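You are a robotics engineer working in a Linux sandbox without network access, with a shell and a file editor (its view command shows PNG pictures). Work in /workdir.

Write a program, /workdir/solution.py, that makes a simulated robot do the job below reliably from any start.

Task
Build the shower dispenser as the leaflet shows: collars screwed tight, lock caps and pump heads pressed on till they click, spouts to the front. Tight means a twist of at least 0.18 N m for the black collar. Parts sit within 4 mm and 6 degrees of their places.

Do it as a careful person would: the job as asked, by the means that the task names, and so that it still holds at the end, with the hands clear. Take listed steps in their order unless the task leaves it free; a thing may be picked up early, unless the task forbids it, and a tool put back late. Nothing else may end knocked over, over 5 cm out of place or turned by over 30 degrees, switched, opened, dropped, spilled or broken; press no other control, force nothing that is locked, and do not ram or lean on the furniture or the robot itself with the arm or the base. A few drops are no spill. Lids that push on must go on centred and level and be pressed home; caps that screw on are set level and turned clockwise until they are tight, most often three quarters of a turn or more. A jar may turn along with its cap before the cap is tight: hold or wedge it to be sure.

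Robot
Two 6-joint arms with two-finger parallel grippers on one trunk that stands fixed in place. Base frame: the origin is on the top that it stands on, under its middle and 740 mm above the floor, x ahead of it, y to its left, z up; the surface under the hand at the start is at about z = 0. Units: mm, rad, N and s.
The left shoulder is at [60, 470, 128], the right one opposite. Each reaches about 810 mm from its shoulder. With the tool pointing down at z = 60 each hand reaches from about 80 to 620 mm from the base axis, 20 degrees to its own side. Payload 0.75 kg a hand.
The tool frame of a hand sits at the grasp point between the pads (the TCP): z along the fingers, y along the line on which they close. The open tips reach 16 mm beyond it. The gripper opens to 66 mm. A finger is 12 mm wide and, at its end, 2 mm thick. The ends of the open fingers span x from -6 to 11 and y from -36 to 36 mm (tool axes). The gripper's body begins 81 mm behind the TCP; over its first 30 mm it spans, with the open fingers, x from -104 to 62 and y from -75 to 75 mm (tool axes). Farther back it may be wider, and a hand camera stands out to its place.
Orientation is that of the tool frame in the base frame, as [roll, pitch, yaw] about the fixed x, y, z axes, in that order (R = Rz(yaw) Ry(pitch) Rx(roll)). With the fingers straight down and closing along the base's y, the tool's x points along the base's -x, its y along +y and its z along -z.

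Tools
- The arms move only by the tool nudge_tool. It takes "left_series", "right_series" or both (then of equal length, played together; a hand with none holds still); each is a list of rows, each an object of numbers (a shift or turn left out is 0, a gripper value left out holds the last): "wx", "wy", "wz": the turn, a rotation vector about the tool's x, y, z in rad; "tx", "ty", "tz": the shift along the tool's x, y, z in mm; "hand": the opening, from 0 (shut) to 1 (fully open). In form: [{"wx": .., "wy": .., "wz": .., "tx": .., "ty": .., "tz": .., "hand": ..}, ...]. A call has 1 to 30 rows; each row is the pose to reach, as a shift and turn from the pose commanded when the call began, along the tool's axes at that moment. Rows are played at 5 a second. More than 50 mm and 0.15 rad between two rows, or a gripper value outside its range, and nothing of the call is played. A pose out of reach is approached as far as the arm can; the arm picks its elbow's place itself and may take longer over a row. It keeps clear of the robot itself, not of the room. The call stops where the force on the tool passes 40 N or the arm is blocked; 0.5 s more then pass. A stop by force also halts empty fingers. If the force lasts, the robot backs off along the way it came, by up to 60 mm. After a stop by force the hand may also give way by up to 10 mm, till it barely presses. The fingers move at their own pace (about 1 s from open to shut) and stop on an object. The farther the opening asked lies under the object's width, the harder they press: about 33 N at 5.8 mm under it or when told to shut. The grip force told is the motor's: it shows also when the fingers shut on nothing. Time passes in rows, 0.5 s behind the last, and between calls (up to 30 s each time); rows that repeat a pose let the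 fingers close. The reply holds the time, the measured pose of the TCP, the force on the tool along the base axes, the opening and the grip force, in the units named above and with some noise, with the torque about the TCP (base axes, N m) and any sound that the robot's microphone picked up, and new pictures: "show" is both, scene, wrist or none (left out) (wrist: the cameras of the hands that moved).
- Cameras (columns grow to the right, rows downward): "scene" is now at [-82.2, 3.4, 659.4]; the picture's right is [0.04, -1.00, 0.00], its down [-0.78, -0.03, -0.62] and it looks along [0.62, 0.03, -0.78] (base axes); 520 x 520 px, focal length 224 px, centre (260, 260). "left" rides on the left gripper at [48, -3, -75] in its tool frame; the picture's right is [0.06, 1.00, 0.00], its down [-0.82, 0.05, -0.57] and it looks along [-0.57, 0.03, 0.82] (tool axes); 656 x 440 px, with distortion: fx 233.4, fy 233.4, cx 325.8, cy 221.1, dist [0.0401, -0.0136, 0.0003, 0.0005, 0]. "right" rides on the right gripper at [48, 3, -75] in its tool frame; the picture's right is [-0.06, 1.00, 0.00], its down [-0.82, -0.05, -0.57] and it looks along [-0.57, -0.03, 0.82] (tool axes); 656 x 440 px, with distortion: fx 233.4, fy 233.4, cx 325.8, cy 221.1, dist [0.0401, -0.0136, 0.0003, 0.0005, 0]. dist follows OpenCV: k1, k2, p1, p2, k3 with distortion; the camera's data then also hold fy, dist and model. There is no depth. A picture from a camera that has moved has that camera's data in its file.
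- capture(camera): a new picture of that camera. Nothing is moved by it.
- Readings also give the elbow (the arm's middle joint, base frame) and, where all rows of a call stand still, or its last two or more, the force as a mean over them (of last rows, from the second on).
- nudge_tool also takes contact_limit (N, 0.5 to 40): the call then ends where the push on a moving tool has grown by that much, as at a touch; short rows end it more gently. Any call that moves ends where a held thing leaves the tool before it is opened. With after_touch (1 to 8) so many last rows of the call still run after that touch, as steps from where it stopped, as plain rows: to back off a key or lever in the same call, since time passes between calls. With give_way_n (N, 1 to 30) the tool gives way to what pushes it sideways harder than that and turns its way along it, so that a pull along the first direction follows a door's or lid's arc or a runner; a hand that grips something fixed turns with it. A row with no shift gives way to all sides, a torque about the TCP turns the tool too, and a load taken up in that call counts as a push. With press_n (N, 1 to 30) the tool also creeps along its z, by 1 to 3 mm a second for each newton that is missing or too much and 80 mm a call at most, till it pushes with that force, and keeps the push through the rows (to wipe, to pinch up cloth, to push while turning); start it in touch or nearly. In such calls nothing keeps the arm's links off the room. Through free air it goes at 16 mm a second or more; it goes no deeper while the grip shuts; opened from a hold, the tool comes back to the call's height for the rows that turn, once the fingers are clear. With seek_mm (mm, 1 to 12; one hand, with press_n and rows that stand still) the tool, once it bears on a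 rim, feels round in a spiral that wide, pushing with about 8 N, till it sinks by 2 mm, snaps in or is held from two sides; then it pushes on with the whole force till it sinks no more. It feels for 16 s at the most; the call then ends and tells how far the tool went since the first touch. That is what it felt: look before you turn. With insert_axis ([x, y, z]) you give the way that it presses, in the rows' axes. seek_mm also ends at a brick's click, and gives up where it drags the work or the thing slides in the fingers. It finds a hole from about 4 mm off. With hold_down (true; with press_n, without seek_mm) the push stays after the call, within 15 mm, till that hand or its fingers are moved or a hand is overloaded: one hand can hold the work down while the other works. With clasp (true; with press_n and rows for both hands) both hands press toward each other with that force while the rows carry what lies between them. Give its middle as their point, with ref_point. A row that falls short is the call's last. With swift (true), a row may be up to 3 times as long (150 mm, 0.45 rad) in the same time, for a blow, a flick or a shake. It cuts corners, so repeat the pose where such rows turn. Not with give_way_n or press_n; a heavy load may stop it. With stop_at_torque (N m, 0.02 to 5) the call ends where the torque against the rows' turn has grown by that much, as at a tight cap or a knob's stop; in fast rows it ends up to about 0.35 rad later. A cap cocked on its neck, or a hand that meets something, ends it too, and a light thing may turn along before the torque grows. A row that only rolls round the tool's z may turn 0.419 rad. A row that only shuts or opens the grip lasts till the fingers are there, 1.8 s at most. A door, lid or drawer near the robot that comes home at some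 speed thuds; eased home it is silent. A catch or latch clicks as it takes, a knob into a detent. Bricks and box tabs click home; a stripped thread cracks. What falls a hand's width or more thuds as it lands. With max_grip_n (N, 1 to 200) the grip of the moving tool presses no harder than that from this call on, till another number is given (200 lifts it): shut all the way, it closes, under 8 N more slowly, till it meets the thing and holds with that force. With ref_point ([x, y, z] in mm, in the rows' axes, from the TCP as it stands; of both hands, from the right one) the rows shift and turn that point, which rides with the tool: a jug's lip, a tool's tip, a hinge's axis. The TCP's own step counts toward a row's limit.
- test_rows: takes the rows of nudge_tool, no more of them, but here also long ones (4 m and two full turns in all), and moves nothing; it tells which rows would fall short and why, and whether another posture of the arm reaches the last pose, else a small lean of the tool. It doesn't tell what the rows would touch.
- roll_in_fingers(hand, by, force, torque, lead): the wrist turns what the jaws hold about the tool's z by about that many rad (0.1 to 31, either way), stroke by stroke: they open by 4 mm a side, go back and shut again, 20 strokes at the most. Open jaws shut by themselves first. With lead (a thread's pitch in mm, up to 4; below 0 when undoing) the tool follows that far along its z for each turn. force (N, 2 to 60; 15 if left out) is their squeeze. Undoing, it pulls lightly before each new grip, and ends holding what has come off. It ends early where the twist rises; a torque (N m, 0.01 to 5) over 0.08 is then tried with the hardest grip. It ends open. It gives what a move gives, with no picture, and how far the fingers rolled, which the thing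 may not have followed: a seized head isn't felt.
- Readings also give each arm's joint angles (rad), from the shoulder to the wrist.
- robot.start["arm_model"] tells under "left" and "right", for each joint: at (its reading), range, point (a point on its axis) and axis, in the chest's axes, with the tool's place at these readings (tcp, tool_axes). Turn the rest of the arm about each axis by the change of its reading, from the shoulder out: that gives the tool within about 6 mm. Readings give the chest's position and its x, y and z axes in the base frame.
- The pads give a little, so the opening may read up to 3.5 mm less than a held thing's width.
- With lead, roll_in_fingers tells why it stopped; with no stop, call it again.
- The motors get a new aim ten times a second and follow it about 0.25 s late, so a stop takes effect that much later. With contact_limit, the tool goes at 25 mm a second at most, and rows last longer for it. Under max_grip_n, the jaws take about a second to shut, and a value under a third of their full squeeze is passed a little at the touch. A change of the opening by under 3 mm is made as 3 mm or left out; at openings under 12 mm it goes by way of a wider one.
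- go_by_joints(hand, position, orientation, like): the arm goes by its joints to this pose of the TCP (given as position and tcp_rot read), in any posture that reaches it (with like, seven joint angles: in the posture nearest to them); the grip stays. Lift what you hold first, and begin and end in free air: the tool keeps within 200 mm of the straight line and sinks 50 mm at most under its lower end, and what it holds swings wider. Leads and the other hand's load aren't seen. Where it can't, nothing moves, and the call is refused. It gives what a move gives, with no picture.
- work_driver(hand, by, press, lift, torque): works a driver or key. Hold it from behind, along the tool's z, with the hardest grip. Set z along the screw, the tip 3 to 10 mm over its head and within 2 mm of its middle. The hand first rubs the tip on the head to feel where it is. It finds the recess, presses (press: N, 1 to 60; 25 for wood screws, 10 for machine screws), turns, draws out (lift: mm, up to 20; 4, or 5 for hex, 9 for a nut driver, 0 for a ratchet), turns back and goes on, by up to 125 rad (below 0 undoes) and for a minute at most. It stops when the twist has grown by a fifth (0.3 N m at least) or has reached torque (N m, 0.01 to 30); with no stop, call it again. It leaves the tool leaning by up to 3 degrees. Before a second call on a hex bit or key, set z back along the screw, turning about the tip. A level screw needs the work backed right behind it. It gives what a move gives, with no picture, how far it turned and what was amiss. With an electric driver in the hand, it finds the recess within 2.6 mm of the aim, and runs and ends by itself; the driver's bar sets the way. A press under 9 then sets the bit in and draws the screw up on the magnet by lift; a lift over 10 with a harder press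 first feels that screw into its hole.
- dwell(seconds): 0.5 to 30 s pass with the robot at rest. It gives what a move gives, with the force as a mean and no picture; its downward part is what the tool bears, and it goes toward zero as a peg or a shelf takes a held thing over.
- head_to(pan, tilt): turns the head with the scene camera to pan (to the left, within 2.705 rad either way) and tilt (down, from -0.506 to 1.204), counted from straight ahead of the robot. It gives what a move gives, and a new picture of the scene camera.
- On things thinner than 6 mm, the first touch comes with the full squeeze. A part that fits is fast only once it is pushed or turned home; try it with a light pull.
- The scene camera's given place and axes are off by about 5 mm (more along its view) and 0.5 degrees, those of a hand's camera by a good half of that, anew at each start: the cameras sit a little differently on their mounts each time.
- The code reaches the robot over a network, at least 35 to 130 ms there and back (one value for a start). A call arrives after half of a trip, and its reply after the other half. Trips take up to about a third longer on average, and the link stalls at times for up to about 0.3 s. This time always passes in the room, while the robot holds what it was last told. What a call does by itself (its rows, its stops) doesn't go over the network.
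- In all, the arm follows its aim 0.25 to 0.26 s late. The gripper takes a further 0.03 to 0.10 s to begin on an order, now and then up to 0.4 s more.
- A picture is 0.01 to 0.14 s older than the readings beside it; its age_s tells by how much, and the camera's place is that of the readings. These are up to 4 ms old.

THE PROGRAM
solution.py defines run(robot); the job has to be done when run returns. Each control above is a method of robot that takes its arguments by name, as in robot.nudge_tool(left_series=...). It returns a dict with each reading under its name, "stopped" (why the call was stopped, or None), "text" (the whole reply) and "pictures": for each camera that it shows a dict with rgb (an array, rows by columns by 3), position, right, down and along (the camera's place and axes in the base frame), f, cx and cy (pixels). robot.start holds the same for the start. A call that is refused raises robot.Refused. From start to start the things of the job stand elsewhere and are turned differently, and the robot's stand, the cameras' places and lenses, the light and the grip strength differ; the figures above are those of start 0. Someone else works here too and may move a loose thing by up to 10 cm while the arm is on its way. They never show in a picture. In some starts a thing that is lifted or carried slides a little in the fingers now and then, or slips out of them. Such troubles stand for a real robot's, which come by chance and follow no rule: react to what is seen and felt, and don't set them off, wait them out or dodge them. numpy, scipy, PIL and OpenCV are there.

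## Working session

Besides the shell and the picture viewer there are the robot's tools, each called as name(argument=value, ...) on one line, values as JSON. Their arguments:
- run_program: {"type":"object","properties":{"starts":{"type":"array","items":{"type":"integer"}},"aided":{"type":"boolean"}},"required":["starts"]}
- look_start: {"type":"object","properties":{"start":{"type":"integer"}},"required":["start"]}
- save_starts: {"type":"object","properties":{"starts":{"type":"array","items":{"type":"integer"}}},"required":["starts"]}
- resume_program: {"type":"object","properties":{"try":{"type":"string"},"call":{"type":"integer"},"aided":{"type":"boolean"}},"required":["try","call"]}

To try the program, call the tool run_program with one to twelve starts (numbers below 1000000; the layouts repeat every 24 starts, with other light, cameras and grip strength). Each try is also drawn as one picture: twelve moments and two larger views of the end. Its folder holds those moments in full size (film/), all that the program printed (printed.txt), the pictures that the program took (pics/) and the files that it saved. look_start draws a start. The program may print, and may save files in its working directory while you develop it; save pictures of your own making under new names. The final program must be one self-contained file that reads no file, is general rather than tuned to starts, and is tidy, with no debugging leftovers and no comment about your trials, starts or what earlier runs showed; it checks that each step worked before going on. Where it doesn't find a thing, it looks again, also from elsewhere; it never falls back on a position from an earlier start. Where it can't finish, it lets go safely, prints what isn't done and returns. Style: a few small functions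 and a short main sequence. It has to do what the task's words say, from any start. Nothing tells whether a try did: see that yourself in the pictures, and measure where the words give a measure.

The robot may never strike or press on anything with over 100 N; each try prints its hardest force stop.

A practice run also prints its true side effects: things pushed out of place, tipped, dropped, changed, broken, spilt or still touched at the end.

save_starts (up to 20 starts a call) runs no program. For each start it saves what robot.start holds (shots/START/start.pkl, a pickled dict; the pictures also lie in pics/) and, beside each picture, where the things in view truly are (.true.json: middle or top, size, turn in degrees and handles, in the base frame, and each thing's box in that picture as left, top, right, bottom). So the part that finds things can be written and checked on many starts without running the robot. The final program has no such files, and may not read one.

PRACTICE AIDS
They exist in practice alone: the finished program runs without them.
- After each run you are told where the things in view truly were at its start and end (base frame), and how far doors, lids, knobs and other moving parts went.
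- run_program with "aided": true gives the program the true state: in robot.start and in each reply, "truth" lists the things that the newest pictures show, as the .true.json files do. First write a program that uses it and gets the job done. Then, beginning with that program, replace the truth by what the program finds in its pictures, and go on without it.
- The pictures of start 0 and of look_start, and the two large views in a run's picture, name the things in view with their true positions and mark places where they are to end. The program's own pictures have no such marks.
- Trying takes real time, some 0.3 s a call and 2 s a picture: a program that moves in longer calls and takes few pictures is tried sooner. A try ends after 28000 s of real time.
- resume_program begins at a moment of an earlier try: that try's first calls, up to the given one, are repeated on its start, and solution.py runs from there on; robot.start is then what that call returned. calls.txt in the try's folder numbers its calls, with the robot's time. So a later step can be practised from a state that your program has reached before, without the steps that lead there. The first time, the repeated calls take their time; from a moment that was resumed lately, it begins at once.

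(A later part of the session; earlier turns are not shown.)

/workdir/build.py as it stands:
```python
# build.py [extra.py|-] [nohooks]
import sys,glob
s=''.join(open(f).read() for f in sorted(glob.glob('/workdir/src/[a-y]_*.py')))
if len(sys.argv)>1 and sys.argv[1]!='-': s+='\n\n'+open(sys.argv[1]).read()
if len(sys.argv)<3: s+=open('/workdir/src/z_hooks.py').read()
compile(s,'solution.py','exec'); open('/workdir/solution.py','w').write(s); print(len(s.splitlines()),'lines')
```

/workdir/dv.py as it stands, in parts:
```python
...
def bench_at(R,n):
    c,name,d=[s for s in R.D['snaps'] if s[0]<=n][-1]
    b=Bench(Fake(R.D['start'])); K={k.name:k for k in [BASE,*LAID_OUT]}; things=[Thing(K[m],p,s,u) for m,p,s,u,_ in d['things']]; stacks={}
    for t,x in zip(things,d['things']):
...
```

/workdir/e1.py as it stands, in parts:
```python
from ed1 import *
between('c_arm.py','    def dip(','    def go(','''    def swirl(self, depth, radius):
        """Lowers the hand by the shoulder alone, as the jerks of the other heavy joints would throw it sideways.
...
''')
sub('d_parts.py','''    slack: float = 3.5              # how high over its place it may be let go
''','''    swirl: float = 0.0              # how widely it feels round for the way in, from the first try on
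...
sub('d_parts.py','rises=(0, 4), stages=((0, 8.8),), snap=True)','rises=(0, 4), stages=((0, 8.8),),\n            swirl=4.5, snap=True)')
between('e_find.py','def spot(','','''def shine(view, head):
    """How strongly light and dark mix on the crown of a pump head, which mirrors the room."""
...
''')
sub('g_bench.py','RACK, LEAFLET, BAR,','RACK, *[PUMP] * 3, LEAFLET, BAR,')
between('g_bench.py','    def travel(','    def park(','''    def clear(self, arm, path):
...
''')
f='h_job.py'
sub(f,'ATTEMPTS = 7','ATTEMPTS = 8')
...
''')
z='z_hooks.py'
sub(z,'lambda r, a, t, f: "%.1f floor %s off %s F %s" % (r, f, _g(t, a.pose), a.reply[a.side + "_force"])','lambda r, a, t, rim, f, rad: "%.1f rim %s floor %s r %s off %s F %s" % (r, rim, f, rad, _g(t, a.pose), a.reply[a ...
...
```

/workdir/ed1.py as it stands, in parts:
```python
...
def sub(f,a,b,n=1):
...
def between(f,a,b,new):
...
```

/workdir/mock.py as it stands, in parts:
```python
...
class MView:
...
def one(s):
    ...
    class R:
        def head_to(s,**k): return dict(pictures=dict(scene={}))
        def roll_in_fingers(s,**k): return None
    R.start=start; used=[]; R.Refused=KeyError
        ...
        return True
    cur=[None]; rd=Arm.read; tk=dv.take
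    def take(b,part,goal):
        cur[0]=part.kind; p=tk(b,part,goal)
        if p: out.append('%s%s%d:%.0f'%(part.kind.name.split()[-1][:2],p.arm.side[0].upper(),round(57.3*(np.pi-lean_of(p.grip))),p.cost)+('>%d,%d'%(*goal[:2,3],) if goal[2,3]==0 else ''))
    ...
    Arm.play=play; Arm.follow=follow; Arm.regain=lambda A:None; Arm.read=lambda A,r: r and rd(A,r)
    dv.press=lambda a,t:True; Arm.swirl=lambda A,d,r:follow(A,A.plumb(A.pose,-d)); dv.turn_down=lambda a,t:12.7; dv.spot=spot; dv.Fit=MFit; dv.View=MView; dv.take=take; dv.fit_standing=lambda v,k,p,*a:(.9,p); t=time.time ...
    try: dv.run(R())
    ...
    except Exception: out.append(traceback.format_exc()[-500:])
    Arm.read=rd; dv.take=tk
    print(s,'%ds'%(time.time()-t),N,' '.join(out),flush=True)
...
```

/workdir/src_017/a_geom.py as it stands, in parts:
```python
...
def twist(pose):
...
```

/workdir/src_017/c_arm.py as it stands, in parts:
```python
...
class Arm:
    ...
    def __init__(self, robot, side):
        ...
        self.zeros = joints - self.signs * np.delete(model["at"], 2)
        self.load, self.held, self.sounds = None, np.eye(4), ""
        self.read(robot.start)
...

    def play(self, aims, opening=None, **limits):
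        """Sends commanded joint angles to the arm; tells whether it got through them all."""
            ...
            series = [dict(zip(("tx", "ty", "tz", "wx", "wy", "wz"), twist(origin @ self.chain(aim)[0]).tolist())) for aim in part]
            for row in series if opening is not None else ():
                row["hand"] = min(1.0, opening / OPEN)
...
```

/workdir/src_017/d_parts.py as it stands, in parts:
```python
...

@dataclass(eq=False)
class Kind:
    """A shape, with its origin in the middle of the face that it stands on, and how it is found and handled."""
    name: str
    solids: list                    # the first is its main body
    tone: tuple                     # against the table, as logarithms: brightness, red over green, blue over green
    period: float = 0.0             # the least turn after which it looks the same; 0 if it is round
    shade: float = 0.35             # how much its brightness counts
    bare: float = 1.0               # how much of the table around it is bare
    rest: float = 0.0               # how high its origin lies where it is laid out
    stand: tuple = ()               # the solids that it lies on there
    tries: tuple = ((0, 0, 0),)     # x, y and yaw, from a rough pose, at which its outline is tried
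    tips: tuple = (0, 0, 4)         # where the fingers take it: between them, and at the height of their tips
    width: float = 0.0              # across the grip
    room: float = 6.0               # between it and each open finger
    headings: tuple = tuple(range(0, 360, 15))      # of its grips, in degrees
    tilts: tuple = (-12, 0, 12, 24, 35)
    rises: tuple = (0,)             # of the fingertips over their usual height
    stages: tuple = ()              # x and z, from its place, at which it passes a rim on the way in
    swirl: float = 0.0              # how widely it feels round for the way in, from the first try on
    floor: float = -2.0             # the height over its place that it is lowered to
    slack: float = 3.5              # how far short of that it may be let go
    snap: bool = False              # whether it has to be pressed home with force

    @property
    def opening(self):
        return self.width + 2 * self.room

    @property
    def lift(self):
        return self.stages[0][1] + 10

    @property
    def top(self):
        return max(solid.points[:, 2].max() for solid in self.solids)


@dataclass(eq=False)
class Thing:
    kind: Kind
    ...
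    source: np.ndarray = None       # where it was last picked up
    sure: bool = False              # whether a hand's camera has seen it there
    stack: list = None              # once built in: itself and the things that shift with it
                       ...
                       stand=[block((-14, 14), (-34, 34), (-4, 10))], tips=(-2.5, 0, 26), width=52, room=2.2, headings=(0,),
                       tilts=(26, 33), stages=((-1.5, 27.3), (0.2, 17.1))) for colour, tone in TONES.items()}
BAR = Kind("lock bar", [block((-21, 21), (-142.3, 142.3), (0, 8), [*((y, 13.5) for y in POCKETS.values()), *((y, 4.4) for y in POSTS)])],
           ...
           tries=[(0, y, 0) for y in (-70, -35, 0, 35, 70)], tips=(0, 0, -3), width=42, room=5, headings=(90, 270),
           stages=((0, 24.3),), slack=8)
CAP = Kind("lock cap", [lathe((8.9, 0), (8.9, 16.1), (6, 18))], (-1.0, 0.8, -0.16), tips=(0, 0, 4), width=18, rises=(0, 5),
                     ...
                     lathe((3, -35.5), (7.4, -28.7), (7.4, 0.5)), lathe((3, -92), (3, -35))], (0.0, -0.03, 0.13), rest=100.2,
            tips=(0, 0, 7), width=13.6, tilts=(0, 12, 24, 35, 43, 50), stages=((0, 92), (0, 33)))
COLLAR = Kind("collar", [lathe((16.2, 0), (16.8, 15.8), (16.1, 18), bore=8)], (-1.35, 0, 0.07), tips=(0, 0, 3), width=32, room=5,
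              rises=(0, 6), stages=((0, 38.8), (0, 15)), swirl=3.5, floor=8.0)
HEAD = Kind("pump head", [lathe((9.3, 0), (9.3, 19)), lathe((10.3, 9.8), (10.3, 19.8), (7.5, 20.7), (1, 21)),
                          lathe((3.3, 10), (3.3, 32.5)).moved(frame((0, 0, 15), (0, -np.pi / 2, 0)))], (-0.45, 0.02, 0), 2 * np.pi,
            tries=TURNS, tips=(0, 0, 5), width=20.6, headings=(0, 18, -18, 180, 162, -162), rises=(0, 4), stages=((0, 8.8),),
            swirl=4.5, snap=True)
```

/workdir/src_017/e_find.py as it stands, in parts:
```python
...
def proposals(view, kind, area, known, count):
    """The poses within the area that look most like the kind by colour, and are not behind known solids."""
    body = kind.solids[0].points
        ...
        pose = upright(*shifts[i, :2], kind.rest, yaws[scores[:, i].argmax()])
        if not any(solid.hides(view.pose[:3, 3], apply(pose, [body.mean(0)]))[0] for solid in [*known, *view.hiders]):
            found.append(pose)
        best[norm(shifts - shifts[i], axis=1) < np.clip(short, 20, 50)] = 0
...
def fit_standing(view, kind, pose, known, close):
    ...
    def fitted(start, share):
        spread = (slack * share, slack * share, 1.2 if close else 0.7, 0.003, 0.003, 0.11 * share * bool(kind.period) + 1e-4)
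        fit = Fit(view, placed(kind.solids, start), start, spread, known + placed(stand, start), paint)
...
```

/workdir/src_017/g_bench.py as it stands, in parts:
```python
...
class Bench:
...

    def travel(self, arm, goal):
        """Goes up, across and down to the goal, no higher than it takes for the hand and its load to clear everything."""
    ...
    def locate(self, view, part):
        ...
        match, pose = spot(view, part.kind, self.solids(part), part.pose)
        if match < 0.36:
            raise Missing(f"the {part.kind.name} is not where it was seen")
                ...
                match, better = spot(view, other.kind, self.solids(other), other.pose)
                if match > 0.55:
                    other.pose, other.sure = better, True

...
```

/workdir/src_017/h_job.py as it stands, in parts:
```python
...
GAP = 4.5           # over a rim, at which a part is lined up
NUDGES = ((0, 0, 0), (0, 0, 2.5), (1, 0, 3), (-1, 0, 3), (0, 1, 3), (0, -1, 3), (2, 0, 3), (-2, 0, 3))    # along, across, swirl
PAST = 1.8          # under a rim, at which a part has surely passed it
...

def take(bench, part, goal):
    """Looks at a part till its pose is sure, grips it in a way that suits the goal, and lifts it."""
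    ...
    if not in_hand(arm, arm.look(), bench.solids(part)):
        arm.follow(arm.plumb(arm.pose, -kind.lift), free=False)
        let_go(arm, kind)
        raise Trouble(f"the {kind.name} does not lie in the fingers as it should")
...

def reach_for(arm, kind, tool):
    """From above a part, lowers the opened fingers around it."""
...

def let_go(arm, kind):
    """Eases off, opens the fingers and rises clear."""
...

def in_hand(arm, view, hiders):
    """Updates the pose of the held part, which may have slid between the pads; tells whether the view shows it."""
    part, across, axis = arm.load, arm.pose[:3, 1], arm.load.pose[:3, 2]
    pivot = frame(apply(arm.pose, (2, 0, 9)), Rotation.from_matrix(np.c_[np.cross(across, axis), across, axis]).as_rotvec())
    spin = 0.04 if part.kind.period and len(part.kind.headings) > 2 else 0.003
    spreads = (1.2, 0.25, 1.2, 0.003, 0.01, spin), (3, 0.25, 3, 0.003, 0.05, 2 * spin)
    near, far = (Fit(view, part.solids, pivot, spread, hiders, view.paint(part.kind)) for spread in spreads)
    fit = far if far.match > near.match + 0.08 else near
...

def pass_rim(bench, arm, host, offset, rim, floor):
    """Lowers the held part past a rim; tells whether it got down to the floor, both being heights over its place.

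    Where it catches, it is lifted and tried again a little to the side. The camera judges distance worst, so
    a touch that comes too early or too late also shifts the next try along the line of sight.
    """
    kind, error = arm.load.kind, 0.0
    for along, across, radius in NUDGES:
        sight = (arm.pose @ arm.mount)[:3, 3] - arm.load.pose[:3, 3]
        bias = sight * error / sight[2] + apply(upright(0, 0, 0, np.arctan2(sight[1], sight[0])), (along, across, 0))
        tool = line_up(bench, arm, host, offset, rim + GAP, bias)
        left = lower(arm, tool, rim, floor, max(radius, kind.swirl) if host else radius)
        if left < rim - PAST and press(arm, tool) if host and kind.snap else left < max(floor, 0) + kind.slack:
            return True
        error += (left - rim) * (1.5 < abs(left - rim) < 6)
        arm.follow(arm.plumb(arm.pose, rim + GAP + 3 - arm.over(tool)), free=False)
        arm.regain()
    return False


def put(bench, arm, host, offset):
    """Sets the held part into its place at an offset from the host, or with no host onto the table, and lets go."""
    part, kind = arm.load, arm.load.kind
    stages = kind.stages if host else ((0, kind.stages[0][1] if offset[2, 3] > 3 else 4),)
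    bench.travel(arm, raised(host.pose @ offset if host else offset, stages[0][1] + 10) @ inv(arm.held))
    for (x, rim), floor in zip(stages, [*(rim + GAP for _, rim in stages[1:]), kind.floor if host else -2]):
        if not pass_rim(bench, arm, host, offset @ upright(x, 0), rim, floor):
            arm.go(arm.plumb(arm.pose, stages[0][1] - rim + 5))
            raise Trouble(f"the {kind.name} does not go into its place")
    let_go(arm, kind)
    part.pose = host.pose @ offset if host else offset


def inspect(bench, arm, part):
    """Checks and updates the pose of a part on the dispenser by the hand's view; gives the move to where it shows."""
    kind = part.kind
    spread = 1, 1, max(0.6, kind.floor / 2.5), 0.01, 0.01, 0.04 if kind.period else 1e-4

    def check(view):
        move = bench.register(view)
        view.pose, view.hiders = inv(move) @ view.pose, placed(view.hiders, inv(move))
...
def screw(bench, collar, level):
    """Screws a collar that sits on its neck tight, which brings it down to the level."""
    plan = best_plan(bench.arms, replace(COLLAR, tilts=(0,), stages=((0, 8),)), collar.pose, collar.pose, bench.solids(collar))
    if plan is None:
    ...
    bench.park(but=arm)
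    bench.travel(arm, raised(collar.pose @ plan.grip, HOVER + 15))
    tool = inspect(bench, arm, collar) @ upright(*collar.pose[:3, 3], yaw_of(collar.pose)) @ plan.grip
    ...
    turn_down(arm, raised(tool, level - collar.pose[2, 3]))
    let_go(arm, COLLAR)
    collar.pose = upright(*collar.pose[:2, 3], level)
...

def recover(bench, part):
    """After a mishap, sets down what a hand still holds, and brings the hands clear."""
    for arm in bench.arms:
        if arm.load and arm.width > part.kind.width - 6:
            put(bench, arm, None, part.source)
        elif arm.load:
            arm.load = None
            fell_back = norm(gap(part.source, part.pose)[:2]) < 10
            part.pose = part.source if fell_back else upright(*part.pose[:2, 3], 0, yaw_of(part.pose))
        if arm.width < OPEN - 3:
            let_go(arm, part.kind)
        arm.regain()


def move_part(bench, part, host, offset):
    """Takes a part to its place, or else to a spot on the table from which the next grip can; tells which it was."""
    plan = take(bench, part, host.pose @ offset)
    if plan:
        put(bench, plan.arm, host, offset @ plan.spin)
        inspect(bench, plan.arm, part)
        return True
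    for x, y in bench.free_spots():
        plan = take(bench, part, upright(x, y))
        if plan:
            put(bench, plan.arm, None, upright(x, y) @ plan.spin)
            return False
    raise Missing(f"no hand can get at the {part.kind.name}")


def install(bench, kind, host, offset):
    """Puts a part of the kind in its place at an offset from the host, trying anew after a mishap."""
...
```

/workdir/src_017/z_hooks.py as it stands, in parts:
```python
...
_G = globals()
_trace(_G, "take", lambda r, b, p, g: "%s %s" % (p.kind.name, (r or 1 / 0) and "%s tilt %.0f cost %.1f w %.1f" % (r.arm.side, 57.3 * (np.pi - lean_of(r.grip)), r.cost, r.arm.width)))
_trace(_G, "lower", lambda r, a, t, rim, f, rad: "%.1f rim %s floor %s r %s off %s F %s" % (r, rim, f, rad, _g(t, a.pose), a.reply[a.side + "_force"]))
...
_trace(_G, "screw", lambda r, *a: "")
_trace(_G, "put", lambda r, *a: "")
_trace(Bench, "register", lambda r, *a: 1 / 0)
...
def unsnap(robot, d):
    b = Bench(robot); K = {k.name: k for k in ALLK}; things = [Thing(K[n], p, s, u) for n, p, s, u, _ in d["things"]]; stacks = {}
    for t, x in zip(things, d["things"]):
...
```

```bash
cd /workdir && cat > e2.py <<'E'
from ed1 import *
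f='c_arm.py'
between(f,'    def play(','            for row in series if','''    def series(self, path):
        origin = inv(self.chain(self.aim)[0])
        return [dict(zip(("tx", "ty", "tz", "wx", "wy", "wz"), twist(origin @ self.chain(aim)[0]).tolist())) for aim in path]

    def permits(self, tool):
        """Whether the robot lets the arm come down to a tool pose; close to its shoulder, it is asked."""
        key = (tool.round(2) + 0).tobytes()
        if key not in self.permitted and norm(tool[:2, 3] - self.shoulder[:2]) < 230:
            inward = (self.shoulder - tool[:3, 3]) * (1, 1, 0)
            above = upright(*(4 * inward / norm(inward))[:2], 150) @ tool
            path = self.path(self.pose, above)[::-3][:20][::-1] + self.plumb(above, -153, 40)
            self.permitted[key] = "short" not in self.robot.test_rows(**{self.side + "_series": self.series(path)})["text"]
        return self.permitted.get(key, True)

    def play(self, aims, opening=None, **limits):
        """Sends commanded joint angles to the arm; tells whether it got through them all."""
        path = self.rows(aims)
        for first in range(0, len(path), 30):
            part = path[first:first + 30]
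            series = self.series(part)
''')
sub(f,'self.load, self.held, self.sounds = None, np.eye(4), ""','self.load, self.held, self.sounds, self.permitted = None, np.eye(4), "", {}')
f='d_parts.py'
sub(f,'''    swirl: float = 0.0              # how widely it feels round for the way in, from the first try on
''','')
sub(f,', swirl=3.5, floor=8.0',', floor=8.0')
sub(f,'''    rest: float = 0.0 ''','''    match: float = 0.5              # the least share of its outline that shows from close by
    rest: float = 0.0 ''')
sub(f,'''    sure: bool = False ''','''    tried: tuple = ()               # the arms and tool poses with which it has been gone for
    sure: bool = False ''')
sub(f,'stages=((0, 8.8),),\n            swirl=4.5, snap=True)\n','''stages=((0, 8.8),),
            snap=True, match=0.36)
HEAD_LENGTHWISE = replace(HEAD, tips=(-11.1, 0, 5), width=42.8, headings=(90, 80, 100, 270, 260, 280), tilts=(-24, -12, 0))
''')
sub(f,'stages=((0, 24.3),), slack=8)','stages=((0, 24.3),), slack=8, match=0.72)')
sub(f,'tilts=(26, 33), stages=((-1.5, 27.3), (0.2, 17.1)))','tilts=(26, 33), stages=((-1.5, 27.3), (0.2, 17.1)), match=0.44)')
sub(f,'stages=((0, 92), (0, 33)))','stages=((0, 92), (0, 33)), match=0.4)')
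f='e_find.py'
sub(f,'''        if not any(solid.hides(view.pose[:3, 3], apply(pose, [body.mean(0)]))[0] for solid in [*known, *view.hiders]):
''','''        hidden = any(solid.hides(view.pose[:3, 3], apply(pose, [body.mean(0)]))[0] for solid in [*known, *view.hiders])
        if not hidden and all(solid.distance(pose[:3, 3]) > 3 for solid in known):
''')
sub(f,'and are not behind known solids','and are neither behind nor in known solids')
sub(f,"1.2 if close else 0.7, 0.003","0.2 if close and kind is HEAD else 1.2 if close else 0.7, 0.003")
f='f_plan.py'
between(f,'@dataclass\nclass Plan','','''@dataclass
class Plan:
    cost: float
    arm: Arm
    kind: Kind              # how the part is held
    grip: np.ndarray        # the tool in the part's frame
    goal: np.ndarray
    spin: np.ndarray        # the turn of the part at its goal that leaves it looking the same


def best_plan(arms, kind, part, goal, obstacles, tried=()):
    """The easiest way for one arm to take a part to the goal, or None; grips like those already tried count as harder."""
    known = {}

    def cached(rate, arm, tool, *more):
        key = rate, arm.side, (tool.round(2) + 0).tobytes()
        if key not in known:
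            known[key] = rate(arm, tool, *more)
        return known[key]

    def posture(arm, tool):
        return strain(arm, tool) + strain(arm, raised(tool, kind.lift))

    spins = [upright(0, 0, 0, yaw) for yaw in np.arange(0, 6.28, kind.period or np.pi / 12)]
    plans = []
    for arm, tilt, heading, rise in itertools.product(arms, kind.tilts, kind.headings, kind.rises):
        grip = raised(grip_on(kind, heading, tilt), rise)
        cost = cached(posture, arm, part.pose @ grip) + (tilt / 20) ** 2 + rise / 2
        cost += sum(3 * np.exp(-norm(gap(tool, part.pose @ grip) / np.repeat((30, 0.35), 3)) ** 2) for other, tool in tried if other is arm)
        plans += [Plan(cost + cached(posture, arm, goal @ spin @ grip), arm, kind, grip, goal, spin) for spin in spins if cost < np.inf]
    best, least = None, np.inf
    for plan in sorted(plans, key=lambda plan: plan.cost):
        if plan.cost >= least:
            break
        plan.cost += sum(cached(crowding, plan.arm, pose @ plan.grip, kind.opening, obstacles) for pose in (part.pose, goal @ plan.spin))
        if plan.cost < least and plan.arm.permits(part.pose @ plan.grip):
            best, least = plan, plan.cost
    return best
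''')
f='g_bench.py'
sub(f,'    def travel(','''    def hover(self, arm, tool):
        """The pose above a tool pose at which the hand has room to open fully."""
        poses = [arm.within_reach(raised(tool, rise)) for rise in HOVER + np.arange(0, 100, 15)]
        return next((pose for pose in poses if clearances(arm, pose, OPEN, self.solids()).min() > 6), poses[-1])

    def travel(''')
sub(f,'if match < 0.36:','if match < part.kind.match:')
sub(f,'if match > 0.55:\n                    other','if match > max(0.55, other.kind.match + 0.1):\n                    other')
f='h_job.py'
between(f,'NUDGES =','PAST =','''NUDGES = ((0, 0, 0), (0, 0, 2.5), (0, 0, 4), (1, 0, 0), (-1, 0, 2.5), (0, 1, 2.5), (0, -1, 0), (2, 0, 3), (-2, 0, 3))
PROBE = (0, 4, 0)   # like each nudge: a shift along and across the line of sight, and the radius of the swirl
''')
between(f,'def take(','def reach_for(','''def choose(bench, part, goal, tried):
    """A plan that takes a part to the goal, or else to a spot on the table from which the next grip can."""
    grips = [part.kind] + [HEAD_LENGTHWISE] * (part.kind is HEAD)
    ways = [(part.kind, goal), *((kind, upright(x, y)) for x, y in bench.free_spots() for kind in grips)]
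    for (kind, place), sure in itertools.product(ways, (False, True)):
        plan = best_plan(bench.arms, kind, part, place, bench.solids(part, sure), tried)
        if plan:
            return plan
    raise Missing(f"no hand can get at the {part.kind.name}")


def take(bench, part, goal):
    """Looks at a part till its pose is sure, grips it in a way that suits the goal, and lifts it; gives the plan."""
    tried = part.tried
    for _ in range(6):
        plan, before = choose(bench, part, goal, tried), part.pose
        arm, kind = plan.arm, plan.kind
        part.tried = *tried, (arm, before @ plan.grip)
        bench.park(but=arm)
        bench.travel(arm, bench.hover(arm, before @ plan.grip))
        bench.watch(arm, lambda view: bench.locate(view, part))
        change, tool = gap(before, part.pose), part.pose @ plan.grip
        if (norm(change[:3]) < 8 and norm(change[3:]) < 0.15
                and crowding(arm, tool, kind.opening, bench.solids(part, sure=True)) < np.inf and arm.permits(tool)):
            break
    else:
        raise Trouble(f"the {kind.name} does not keep still")
    reach_for(arm, kind, tool)
    arm.grip(0)
    if not kind.width - 4.5 < arm.width < kind.width + 2:
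        raise Trouble(f"the fingers did not close on the {kind.name}")
    if kind.stand and part.pose[2, 3] > kind.rest / 2:
        bench.stands[kind] = placed(kind.stand, part.pose)
    part.source = part.pose
    arm.load, arm.held = part, inv(arm.pose) @ part.pose
    arm.held[1, 3] -= apply(arm.held, kind.tips)[1]
    arm.go(arm.plumb(arm.pose, kind.lift))
    if not in_hand(arm, arm.look(), bench.solids(part)):
        arm.follow(arm.plumb(arm.pose, -kind.lift), free=False)
        let_go(bench, arm, kind)
        raise Trouble(f"the {kind.name} does not lie in the fingers as it should")
    return plan


''')
between(f,'def let_go(','def in_hand(','''def let_go(bench, arm, kind):
    """Eases off, opens the fingers and rises clear."""
    arm.load = None
    arm.follow([arm.joints] * 2, free=False)
    arm.grip(max(kind.width, arm.width + 1) + 2 * kind.room)
    arm.go(arm.plumb(arm.pose, -arm.over(bench.hover(arm, arm.pose))))
    arm.regain()
    arm.grip(OPEN)


''')
sub(f,'''    """Updates the pose of the held part, which may have slid between the pads; tells whether the view shows it."""
''','''    """Updates the pose of the held part, which may have slid between the pads; tells whether the view shows it.

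    A pump head's outline is too faint to tell its distance by, so its height is left as it was.
    """
''')
sub(f,'''    spreads = (1.2, 0.25, 1.2, 0.003, 0.01, spin), (3, 0.25, 3, 0.003, 0.05, 2 * spin)
''','''    rise = 0.1 if part.kind is HEAD else 1.2
    spreads = (1.2, 0.25, rise, 0.003, 0.01, spin), (3, 0.25, 2.5 * rise, 0.003, 0.05, 2 * spin)
''')
between(f,'def pass_rim(','def inspect(','''def pass_rim(bench, arm, host, offset, rim, floor):
    """Lowers the held part past a rim; tells whether it got down to the floor, both being heights over its place.

    Where it catches, it is lifted and tried again in another way. The camera judges distance worst, so a touch
    that comes too early or too late shifts the next try along the line of sight. A pump head is first set on
    the rim on purpose for that.
    """
    kind, error = arm.load.kind, 0.0
    for nudge in (PROBE,) * (kind is HEAD) + NUDGES:
        sight = (arm.pose @ arm.mount)[:3, 3] - arm.load.pose[:3, 3]
        bias = sight * error / sight[2] + apply(upright(0, 0, 0, np.arctan2(sight[1], sight[0])), (*nudge[:2], 0))
        tool = line_up(bench, arm, host, offset, rim + GAP, bias)
        left = lower(arm, tool, rim, floor, nudge[2])
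        if nudge is PROBE:
            error += np.clip(left - rim, -6, 6)
        elif left < rim - PAST and press(arm, tool) if kind.snap else left < max(floor, 0) + kind.slack:
            return True
        elif 1.5 < abs(left - rim) < 6:
            error += left - rim
        arm.follow(arm.plumb(arm.pose, rim + GAP + 3 - arm.over(tool)), free=False)
        arm.regain()
    return False


def put(bench, arm, host, offset):
    """Sets the held part into its place at an offset from the host, or with no host back into its stand, and lets go."""
    part, kind = arm.load, arm.load.kind
    stages = kind.stages if host else ((0, kind.stages[0][1]),)
    bench.travel(arm, raised(host.pose @ offset if host else offset, kind.lift) @ inv(arm.held))
    for (x, rim), floor in zip(stages, [*(rim + GAP for _, rim in stages[1:]), kind.floor]):
        if not pass_rim(bench, arm, host, offset @ upright(x, 0), rim, floor):
            arm.go(arm.plumb(arm.pose, stages[0][1] - rim + 5))
            raise Trouble(f"the {kind.name} does not go into its place")
    part.pose = host.pose @ offset if host else offset
    let_go(bench, arm, part)


def set_down(bench, arm, pose):
    """Stands the held part on the table and lets go."""
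    part = arm.load
    bench.travel(arm, raised(pose, 14) @ inv(arm.held))
    lower(arm, line_up(bench, arm, None, pose, 4 + GAP, np.zeros(3)), 4, -2, 0)
    part.pose = pose
    let_go(bench, arm, part)


''')
sub(f,'''def let_go(bench, arm, kind):
    """Eases off, opens the fingers and rises clear."""
    arm.load = None
''','''def let_go(bench, arm, part):
    """Eases off, opens the fingers and rises clear of a part."""
    arm.load, kind = None, part.kind
''')
sub(f,'''        arm.follow(arm.plumb(arm.pose, -kind.lift), free=False)
        let_go(bench, arm, kind)''','''        arm.follow(arm.plumb(arm.pose, -kind.lift), free=False)
        let_go(bench, arm, part)''')
sub(f,'stages=((0, 8),)), collar.pose, collar.pose,','stages=((0, 8),)), collar, collar.pose,')
sub(f,'raised(collar.pose @ plan.grip, HOVER + 15))','bench.hover(arm, raised(collar.pose @ plan.grip, 15)))')
sub(f,'let_go(arm, COLLAR)','let_go(bench, arm, collar)')
between(f,'def recover(','def install(','''def recover(bench, part):
    """After a mishap, puts back what a hand still holds, and brings the hands clear."""
    for arm in bench.arms:
        if arm.load and arm.width < part.kind.width - 6:
            arm.load = None
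            fell_back = norm(gap(part.source, part.pose)[:2]) < 10
            part.pose = part.source if fell_back else upright(*part.pose[:2, 3], 0, yaw_of(part.pose))
        if arm.load and part.kind.rest and part.source[2, 3] > part.kind.rest / 2:
            with suppress(Trouble):
                put(bench, arm, None, part.source)
        if arm.load:
            set_down(bench, arm, upright(*(bench.free_spots()[0] if part.kind.rest else part.source[:2, 3]), 0, yaw_of(part.source)))
        if arm.width < OPEN - 3:
            let_go(bench, arm, part)
        arm.regain()


def move_part(bench, part, host, offset):
    """Takes a part to its place, or else to a spot on the way there; tells which it was."""
    goal = host.pose @ offset
    plan = take(bench, part, goal)
    if plan.goal is not goal:
        set_down(bench, plan.arm, plan.goal @ plan.spin)
        return False
    put(bench, plan.arm, host, offset @ plan.spin)
    inspect(bench, plan.arm, part)
    return True


''')
z='z_hooks.py'
sub(z,'''"%s tilt %.0f cost %.1f w %.1f" % (r.arm.side,''','''"%s tilt %.0f cost %.1f w %.1f" % (r.arm.side + "-relay" * (r.goal is not g) + "-long" * (r.kind is HEAD_LENGTHWISE),''')
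sub(z,'Thing(K[n], p, s, u) for','Thing(K[n], p, s, sure=u) for')
sub(z,'_trace(_G, "put", lambda r, *a: "")','_trace(_G, "put", lambda r, *a: 1 / 0)\n_trace(_G, "set_down", lambda r, *a: "")\n_trace(Bench, "hover", lambda r, b, a, t: (r[2, 3] - t[2, 3] > 50 or 1 / 0) and round(r[2, 3] - t[2, 3]))')
E
python3 e2.py && sed -i 's/Thing(K\[m\],p,s,u)/Thing(K[m],p,s,sure=u)/' dv.py && python3 - <<'E'
s=open('/workdir/mock.py').read()
s=s.replace("        def roll_in_fingers(s,**k): return None","        def test_rows(s,**k): return dict(text='')")
s=s.replace("cur[0]=part.kind; p=tk(b,part,goal)","p=tk(b,part,goal); goal=p.goal").replace("cur=[None]; rd","cur=[None]; rf=dv.reach_for; dv.reach_for=lambda a,k,t:(cur.__setitem__(0,k),rf(a,k,t)); hv=Bench.hover\n    def hover(b,a,t):\n        r=hv(b,a,t); r[2,3]-t[2,3]>50 and out.append('^%d'%(r[2,3]-t[2,3])); return r\n    Bench.hover=hover; rd").replace("Arm.read=rd; dv.take=tk","Arm.read=rd; dv.take=tk; dv.reach_for=rf; Bench.hover=hv")
s=s.replace("dv.press=lambda a,t:True","dv.press=lambda a,t:True; dv.PROBE=None; dv.pass_rim=lambda b,a,h,o,r,f:(dv.lower(a,dv.line_up(b,a,h,o,r+GAP,np.zeros(3)),r,f,0),True)[1]")
open('/workdir/mock.py','w').write(s)
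E
export OMP_NUM_THREADS=1 OPENBLAS_NUM_THREADS=1 && python3 mock.py 0 4 5 14 20 21 | cut -c1-330
```

```text
0 15s [497, 3208] boL24:2 boR24:2 boL0:0 plL26:11 plL26:11 plL26:9 baL0:4 caL0:2 caR0:2 puR35:5 puR12:3 puR0:1 coR24:3 coR12:1 coR0:1 heL12:2 heR12:4 heR12:1
4 16s [529, 3293] boR35:5 boR12:1 boR0:0 plL26:12 plL26:8>140,0 plR26:9 plL26:5>140,0 plR26:9 baR24:6 caR0:2 caR0:2 puR0:2 puR0:1 puR0:1 coR24:5 coR0:1 coR0:1 heR0:2 ^59 heR12:6 heR12:1
5 17s [528, 3351] boL24:2 boL12:0 boR0:0 plL26:12 plL26:12 plL26:7>120,-60 plR26:10 baL12:4 caR12:2 caR0:2 puR12:2 puR0:1 puR0:1 coR24:6 coR12:1 coR12:1 heR12:1 heR12:2 heR0:1
14 16s [529, 3274] boR24:2 boL35:5 boL24:2 plL26:12 plL26:8>140,0 plR26:9 plL26:5>140,0 plR26:9 baR24:6 caR0:2 caR0:2 puR0:2 puR0:1 puR0:1 coR24:3 coR0:1 coR0:1 heR12:1 heR12:3 heR12:4
21 15s [497, 3181] boL12:0 boL0:0 boL0:0 plL26:11 plL26:10 plL26:8 baL0:4 caL0:2 caR0:2 puR43:8 puR24:4 puR12:2 coR35:7 coR24:2 coR0:1 heL12:3 heR24:5 heR0:3
20 16s [518, 3488] boL12:0 boL0:0 boR35:3 plL26:11 plL26:10 plL26:8 baL0:4 caL0:2 caR0:2 puR43:8 puR24:4 puR12:2 coR35:7 coR24:2 coR0:1 heL12:2 heR12:2>200,0 heL12:2 heR12:3
```

```bash
cd /workdir && python3 build.py && wc -l src/*.py solution.py && cat src/h_job.py
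```

```text
1495 lines
   146 src/a_geom.py
   177 src/b_vision.py
   271 src/c_arm.py
    97 src/d_parts.py
    87 src/e_find.py
    92 src/f_plan.py
   182 src/g_bench.py
   330 src/h_job.py
   113 src/z_hooks.py
  1495 solution.py
  2990 total


# ---------------------------------------------------------------- handling parts

ATTEMPTS = 8
GAP = 4.5           # over a rim, at which a part is lined up
NUDGES = ((0, 0, 0), (0, 0, 2.5), (0, 0, 4), (1, 0, 0), (-1, 0, 2.5), (0, 1, 2.5), (0, -1, 0), (2, 0, 3), (-2, 0, 3))
PROBE = (0, 4, 0)   # like each nudge: a shift along and across the line of sight, and the radius of the swirl
PAST = 1.8          # under a rim, at which a part has surely passed it
SCREWED = 6.0       # how far a collar sinks as it is screwed on
TIGHT = 300.0       # N mm at the roll joint, whose friction takes up to 80 of them


def choose(bench, part, goal, tried):
    """A plan that takes a part to the goal, or else to a spot on the table from which the next grip can."""
    grips = [part.kind] + [HEAD_LENGTHWISE] * (part.kind is HEAD)
    ways = [(part.kind, goal), *((kind, upright(x, y)) for x, y in bench.free_spots() for kind in grips)]
    for (kind, place), sure in itertools.product(ways, (False, True)):
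        plan = best_plan(bench.arms, kind, part, place, bench.solids(part, sure), tried)
        if plan:
            return plan
    raise Missing(f"no hand can get at the {part.kind.name}")


def take(bench, part, goal):
    """Looks at a part till its pose is sure, grips it in a way that suits the goal, and lifts it; gives the plan."""
    tried = part.tried
    for _ in range(6):
        plan, before = choose(bench, part, goal, tried), part.pose
        arm, kind = plan.arm, plan.kind
        part.tried = *tried, (arm, before @ plan.grip)
        bench.park(but=arm)
        bench.travel(arm, bench.hover(arm, before @ plan.grip))
        bench.watch(arm, lambda view: bench.locate(view, part))
        change, tool = gap(before, part.pose), part.pose @ plan.grip
        if (norm(change[:3]) < 8 and norm(change[3:]) < 0.15
                and crowding(arm, tool, kind.opening, bench.solids(part, sure=True)) < np.inf and arm.permits(tool)):
            break
    else:
        raise Trouble(f"the {kind.name} does not keep still")
    reach_for(arm, kind, tool)
    arm.grip(0)
    if not kind.width - 4.5 < arm.width < kind.width + 2:
        raise Trouble(f"the fingers did not close on the {kind.name}")
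    if kind.stand and part.pose[2, 3] > kind.rest / 2:
        bench.stands[kind] = placed(kind.stand, part.pose)
    part.source = part.pose
    arm.load, arm.held = part, inv(arm.pose) @ part.pose
    arm.held[1, 3] -= apply(arm.held, kind.tips)[1]
    arm.go(arm.plumb(arm.pose, kind.lift))
    if not in_hand(arm, arm.look(), bench.solids(part)):
        arm.follow(arm.plumb(arm.pose, -kind.lift), free=False)
        let_go(bench, arm, part)
        raise Trouble(f"the {kind.name} does not lie in the fingers as it should")
    return plan


def reach_for(arm, kind, tool):
    """From above a part, lowers the opened fingers around it."""
    above = raised(tool, kind.top - kind.tips[2] + 3)
    arm.grip(kind.opening)
    arm.go(arm.path(arm.pose, above, 10))
    arm.settle(above, (0, 0, 10), within=0.7, turn=0.02)
    arm.go(arm.plumb(above, tool[2, 3] - above[2, 3], 5))
    arm.settle(tool, (0, 0, 10), within=0.5, turn=0.02, tries=2)


def let_go(bench, arm, part):
    """Eases off, opens the fingers and rises clear of a part."""
    arm.load, kind = None, part.kind
    arm.follow([arm.joints] * 2, free=False)
    arm.grip(max(kind.width, arm.width + 1) + 2 * kind.room)
    arm.go(arm.plumb(arm.pose, -arm.over(bench.hover(arm, arm.pose))))
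    arm.regain()
    arm.grip(OPEN)


def in_hand(arm, view, hiders):
    """Updates the pose of the held part, which may have slid between the pads; tells whether the view shows it.

    A pump head's outline is too faint to tell its distance by, so its height is left as it was.
    """
    part, across, axis = arm.load, arm.pose[:3, 1], arm.load.pose[:3, 2]
    pivot = frame(apply(arm.pose, (2, 0, 9)), Rotation.from_matrix(np.c_[np.cross(across, axis), across, axis]).as_rotvec())
    spin = 0.04 if part.kind.period and len(part.kind.headings) > 2 else 0.003
    rise = 0.1 if part.kind is HEAD else 1.2
    spreads = (1.2, 0.25, rise, 0.003, 0.01, spin), (3, 0.25, 2.5 * rise, 0.003, 0.05, 2 * spin)
    near, far = (Fit(view, part.solids, pivot, spread, hiders, view.paint(part.kind)) for spread in spreads)
    fit = far if far.match > near.match + 0.08 else near
    if fit.match < 0.35:
        return False
    part.pose = fit.move @ part.pose
    arm.held = inv(arm.pose) @ part.pose
    return True


def line_up(bench, arm, host, offset, height, bias):
    """Brings the held part to a height over its place, going by the hand's view; gives the tool's pose at that place."""
    part = arm.load

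    def place(view):
        in_hand(arm, view, [solid for thing in bench.built for solid in thing.solids])
        return bench.seat(view, part, host, offset) if host else offset

    for _ in range(4):
        goal = upright(*bias) @ bench.watch(arm, place)
        above = upright(*(-GAP * arm.arc(arm.held[:3, 3])[:2]), height) @ goal
        miss = gap(part.pose, above)
        arm.settle(above @ inv(arm.held), arm.held[:3, 3], within=0.4, turn=0.008)
        if norm(miss[:2]) < 1.2 and abs(miss[2]) < 3 and norm(miss[3:]) < 0.03:
            break
    return goal @ inv(arm.held)


def lower(arm, tool, rim, floor, radius):
    """Feels past a rim and sinks on toward a floor, both being heights over the tool pose; gives the height reached."""
    arm.sounds = ""
    free = arm.swirl(arm.over(tool) - rim + 5, radius) and arm.over(tool) < rim - PAST
    while free and arm.over(tool) > floor + 1.5 and "snap" not in arm.sounds:
        heights = np.linspace(arm.over(tool), max(arm.over(tool) - 6, floor), 5)
        free = arm.follow([arm.joints_for(raised(tool, h)) for h in heights[1:]], 2 * (heights[-1] < 3), free=False)
        free = free and arm.over(tool) < heights[0] - 1
    return arm.over(tool)


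def press(arm, tool):
    """Bears down harder and harder till the part clicks, or else slides up between the fingers; tells whether it clicked."""
    start = arm.over(tool)
    for push in (6, 10, 13, 16, 19, 23):
        if "snap" in arm.sounds or arm.over(tool) < -2.5:
            break
        arm.follow([arm.joints_for(raised(tool, arm.over(tool) - 1))] * 3, push, free=False)
    if "snap" not in arm.sounds:
        arm.held = inv(arm.pose) @ raised(arm.load.pose, max(start - arm.over(tool) - 2, 0))
    return "snap" in arm.sounds


def pass_rim(bench, arm, host, offset, rim, floor):
    """Lowers the held part past a rim; tells whether it got down to the floor, both being heights over its place.

    Where it catches, it is lifted and tried again in another way. The camera judges distance worst, so a touch
    that comes too early or too late shifts the next try along the line of sight. A pump head is first set on
    the rim on purpose for that.
    """
    kind, error = arm.load.kind, 0.0
    for nudge in (PROBE,) * (kind is HEAD) + NUDGES:
        sight = (arm.pose @ arm.mount)[:3, 3] - arm.load.pose[:3, 3]
        bias = sight * error / sight[2] + apply(upright(0, 0, 0, np.arctan2(sight[1], sight[0])), (*nudge[:2], 0))
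        tool = line_up(bench, arm, host, offset, rim + GAP, bias)
        left = lower(arm, tool, rim, floor, nudge[2])
        if nudge is PROBE:
            error += np.clip(left - rim, -6, 6)
        elif left < rim - PAST and press(arm, tool) if kind.snap else left < max(floor, 0) + kind.slack:
            return True
        elif 1.5 < abs(left - rim) < 6:
            error += left - rim
        arm.follow(arm.plumb(arm.pose, rim + GAP + 3 - arm.over(tool)), free=False)
        arm.regain()
    return False


def put(bench, arm, host, offset):
    """Sets the held part into its place at an offset from the host, or with no host back into its stand, and lets go."""
    part, kind = arm.load, arm.load.kind
    stages = kind.stages if host else ((0, kind.stages[0][1]),)
    bench.travel(arm, raised(host.pose @ offset if host else offset, kind.lift) @ inv(arm.held))
    for (x, rim), floor in zip(stages, [*(rim + GAP for _, rim in stages[1:]), kind.floor]):
        if not pass_rim(bench, arm, host, offset @ upright(x, 0), rim, floor):
            arm.go(arm.plumb(arm.pose, stages[0][1] - rim + 5))
            raise Trouble(f"the {kind.name} does not go into its place")
    part.pose = host.pose @ offset if host else offset
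    let_go(bench, arm, part)


def set_down(bench, arm, pose):
    """Stands the held part on the table and lets go."""
    part = arm.load
    bench.travel(arm, raised(pose, 14) @ inv(arm.held))
    lower(arm, line_up(bench, arm, None, pose, 4 + GAP, np.zeros(3)), 4, -2, 0)
    part.pose = pose
    let_go(bench, arm, part)


def inspect(bench, arm, part):
    """Checks and updates the pose of a part on the dispenser by the hand's view; gives the move to where it shows."""
    kind = part.kind
    spread = 1, 1, max(0.6, kind.floor / 2.5), 0.01, 0.01, 0.04 if kind.period else 1e-4

    def check(view):
        move = bench.register(view)
        view.pose, view.hiders = inv(move) @ view.pose, placed(view.hiders, inv(move))
        fit = Fit(view, part.solids, part.pose, spread, bench.solids(part), view.paint(kind))
        if fit.match < 0.33 or fit.fill < 0.3:
            raise Trouble(f"the {kind.name} is not seen in its place")
        part.pose = fit.move @ part.pose
        return move

    return bench.watch(arm, check)


def turn_down(arm, tool):
    """Turns the collar between the fingers clockwise, stroke by stroke, till it resists; gives the angle that it took.

    The hand bears on it lightly and sinks with it, but no lower than the tool pose.
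    """
    turned = 0.0

    def roll_to(angle, bearing):
        joints = arm.joints_for(raised(tool, max(arm.over(tool), 0) - bearing))
        rolls = np.linspace(arm.joints[5], angle, 2 + int(abs(angle - arm.joints[5]) / 0.11))[1:]
        if not arm.follow([np.r_[joints[:5], roll] for roll in rolls], 3 * bearing, free=False):
            raise Trouble(f"the {arm.side} hand was stopped while turning a collar")
        return STIFFNESS[5] * (arm.aim[5] - arm.joints[5])

    for _ in range(6):
        arm.grip(COLLAR.opening)
        roll_to(-2.3, False)
        arm.grip(0)
        torque = 0.0
        while arm.joints[5] < 2.3 and arm.width > COLLAR.width - 2.5:
            before = arm.joints[5]
            torque = roll_to(before + (0.22 if torque < 0.6 * TIGHT else 0.1), True)
            turned += arm.joints[5] - before
            if torque > TIGHT:
                return turned
    raise Trouble("a collar does not get tight")


def screw(bench, collar, level):
    """Screws a collar that sits on its neck tight, which brings it down to the level."""
    plan = best_plan(bench.arms, replace(COLLAR, tilts=(0,), stages=((0, 8),)), collar, collar.pose, bench.solids(collar))
    if plan is None:
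        raise Trouble("no hand can turn a collar")
    arm = plan.arm
    bench.park(but=arm)
    bench.travel(arm, bench.hover(arm, raised(collar.pose @ plan.grip, 15)))
    tool = inspect(bench, arm, collar) @ upright(*collar.pose[:3, 3], yaw_of(collar.pose)) @ plan.grip
    reach_for(arm, COLLAR, tool)
    turn_down(arm, raised(tool, level - collar.pose[2, 3]))
    let_go(bench, arm, collar)
    collar.pose = upright(*collar.pose[:2, 3], level)
    inspect(bench, arm, collar)
    if collar.pose[2, 3] > level + 3:
        raise Trouble("a collar sticks before it is down")


def recover(bench, part):
    """After a mishap, puts back what a hand still holds, and brings the hands clear."""
    for arm in bench.arms:
        if arm.load and arm.width < part.kind.width - 6:
            arm.load = None
            fell_back = norm(gap(part.source, part.pose)[:2]) < 10
            part.pose = part.source if fell_back else upright(*part.pose[:2, 3], 0, yaw_of(part.pose))
        if arm.load and part.kind.rest and part.source[2, 3] > part.kind.rest / 2:
            with suppress(Trouble):
                put(bench, arm, None, part.source)
        if arm.load:
            set_down(bench, arm, upright(*(bench.free_spots()[0] if part.kind.rest else part.source[:2, 3]), 0, yaw_of(part.source)))
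        if arm.width < OPEN - 3:
            let_go(bench, arm, part)
        arm.regain()


def move_part(bench, part, host, offset):
    """Takes a part to its place, or else to a spot on the way there; tells which it was."""
    goal = host.pose @ offset
    plan = take(bench, part, goal)
    if plan.goal is not goal:
        set_down(bench, plan.arm, plan.goal @ plan.spin)
        return False
    put(bench, plan.arm, host, offset @ plan.spin)
    inspect(bench, plan.arm, part)
    return True


def install(bench, kind, host, offset):
    """Puts a part of the kind in its place at an offset from the host, trying anew after a mishap."""
    goal, trouble, bench.mistaken = host.pose @ offset, f"the {kind.name} is not found", []
    for _ in range(ATTEMPTS):
        parts = [thing for thing in bench.loose if thing.kind is kind]
        if not parts:
            bench.survey()
            continue
        part = min(parts, key=lambda thing: norm(gap(thing.pose, goal)[:2]))
        try:
            if move_part(bench, part, host, offset):
                bench.fasten(part, host)
                return part
        except Missing as mishap:
            trouble = mishap
            bench.forget(part)
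            bench.survey()
        except Trouble as mishap:
            trouble = mishap
            recover(bench, part)
    raise Trouble(trouble)


def tighten(bench, collar, level):
    """Screws a collar tight, trying anew after a mishap."""
    for _ in range(2):
        try:
            return screw(bench, collar, level)
        except Trouble:
            recover(bench, collar)
    screw(bench, collar, level)


def build(bench):
    base = bench.find_base()
    bench.survey()
    for arm in reversed(bench.arms):
        bench.calibrate(arm)
    bottles = [install(bench, BOTTLES[colour], base, upright(0, y, 6)) for colour, y in reversed(POCKETS.items())]
    for colour, y in POCKETS.items():
        install(bench, PLATES[colour], base, upright(-34.4, y, 6))
    install(bench, BAR, base, upright(0, 0, 87.7))
    for y in POSTS:
        install(bench, CAP, base, upright(0, y, 95.7))
    pumps = [install(bench, PUMP, bottle, upright(0, 0, 106)) for bottle in reversed(bottles)]
    for pump in pumps:
        tighten(bench, install(bench, COLLAR, pump, upright(0, 0, -6)), pump.pose[2, 3] - 6 - SCREWED)
    for pump in pumps:
        install(bench, HEAD, pump, upright(0, 0, 24, yaw_of(base.pose) - yaw_of(pump.pose)))


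def run(robot):
    bench = Bench(robot)
    build(bench)
    bench.park()
```

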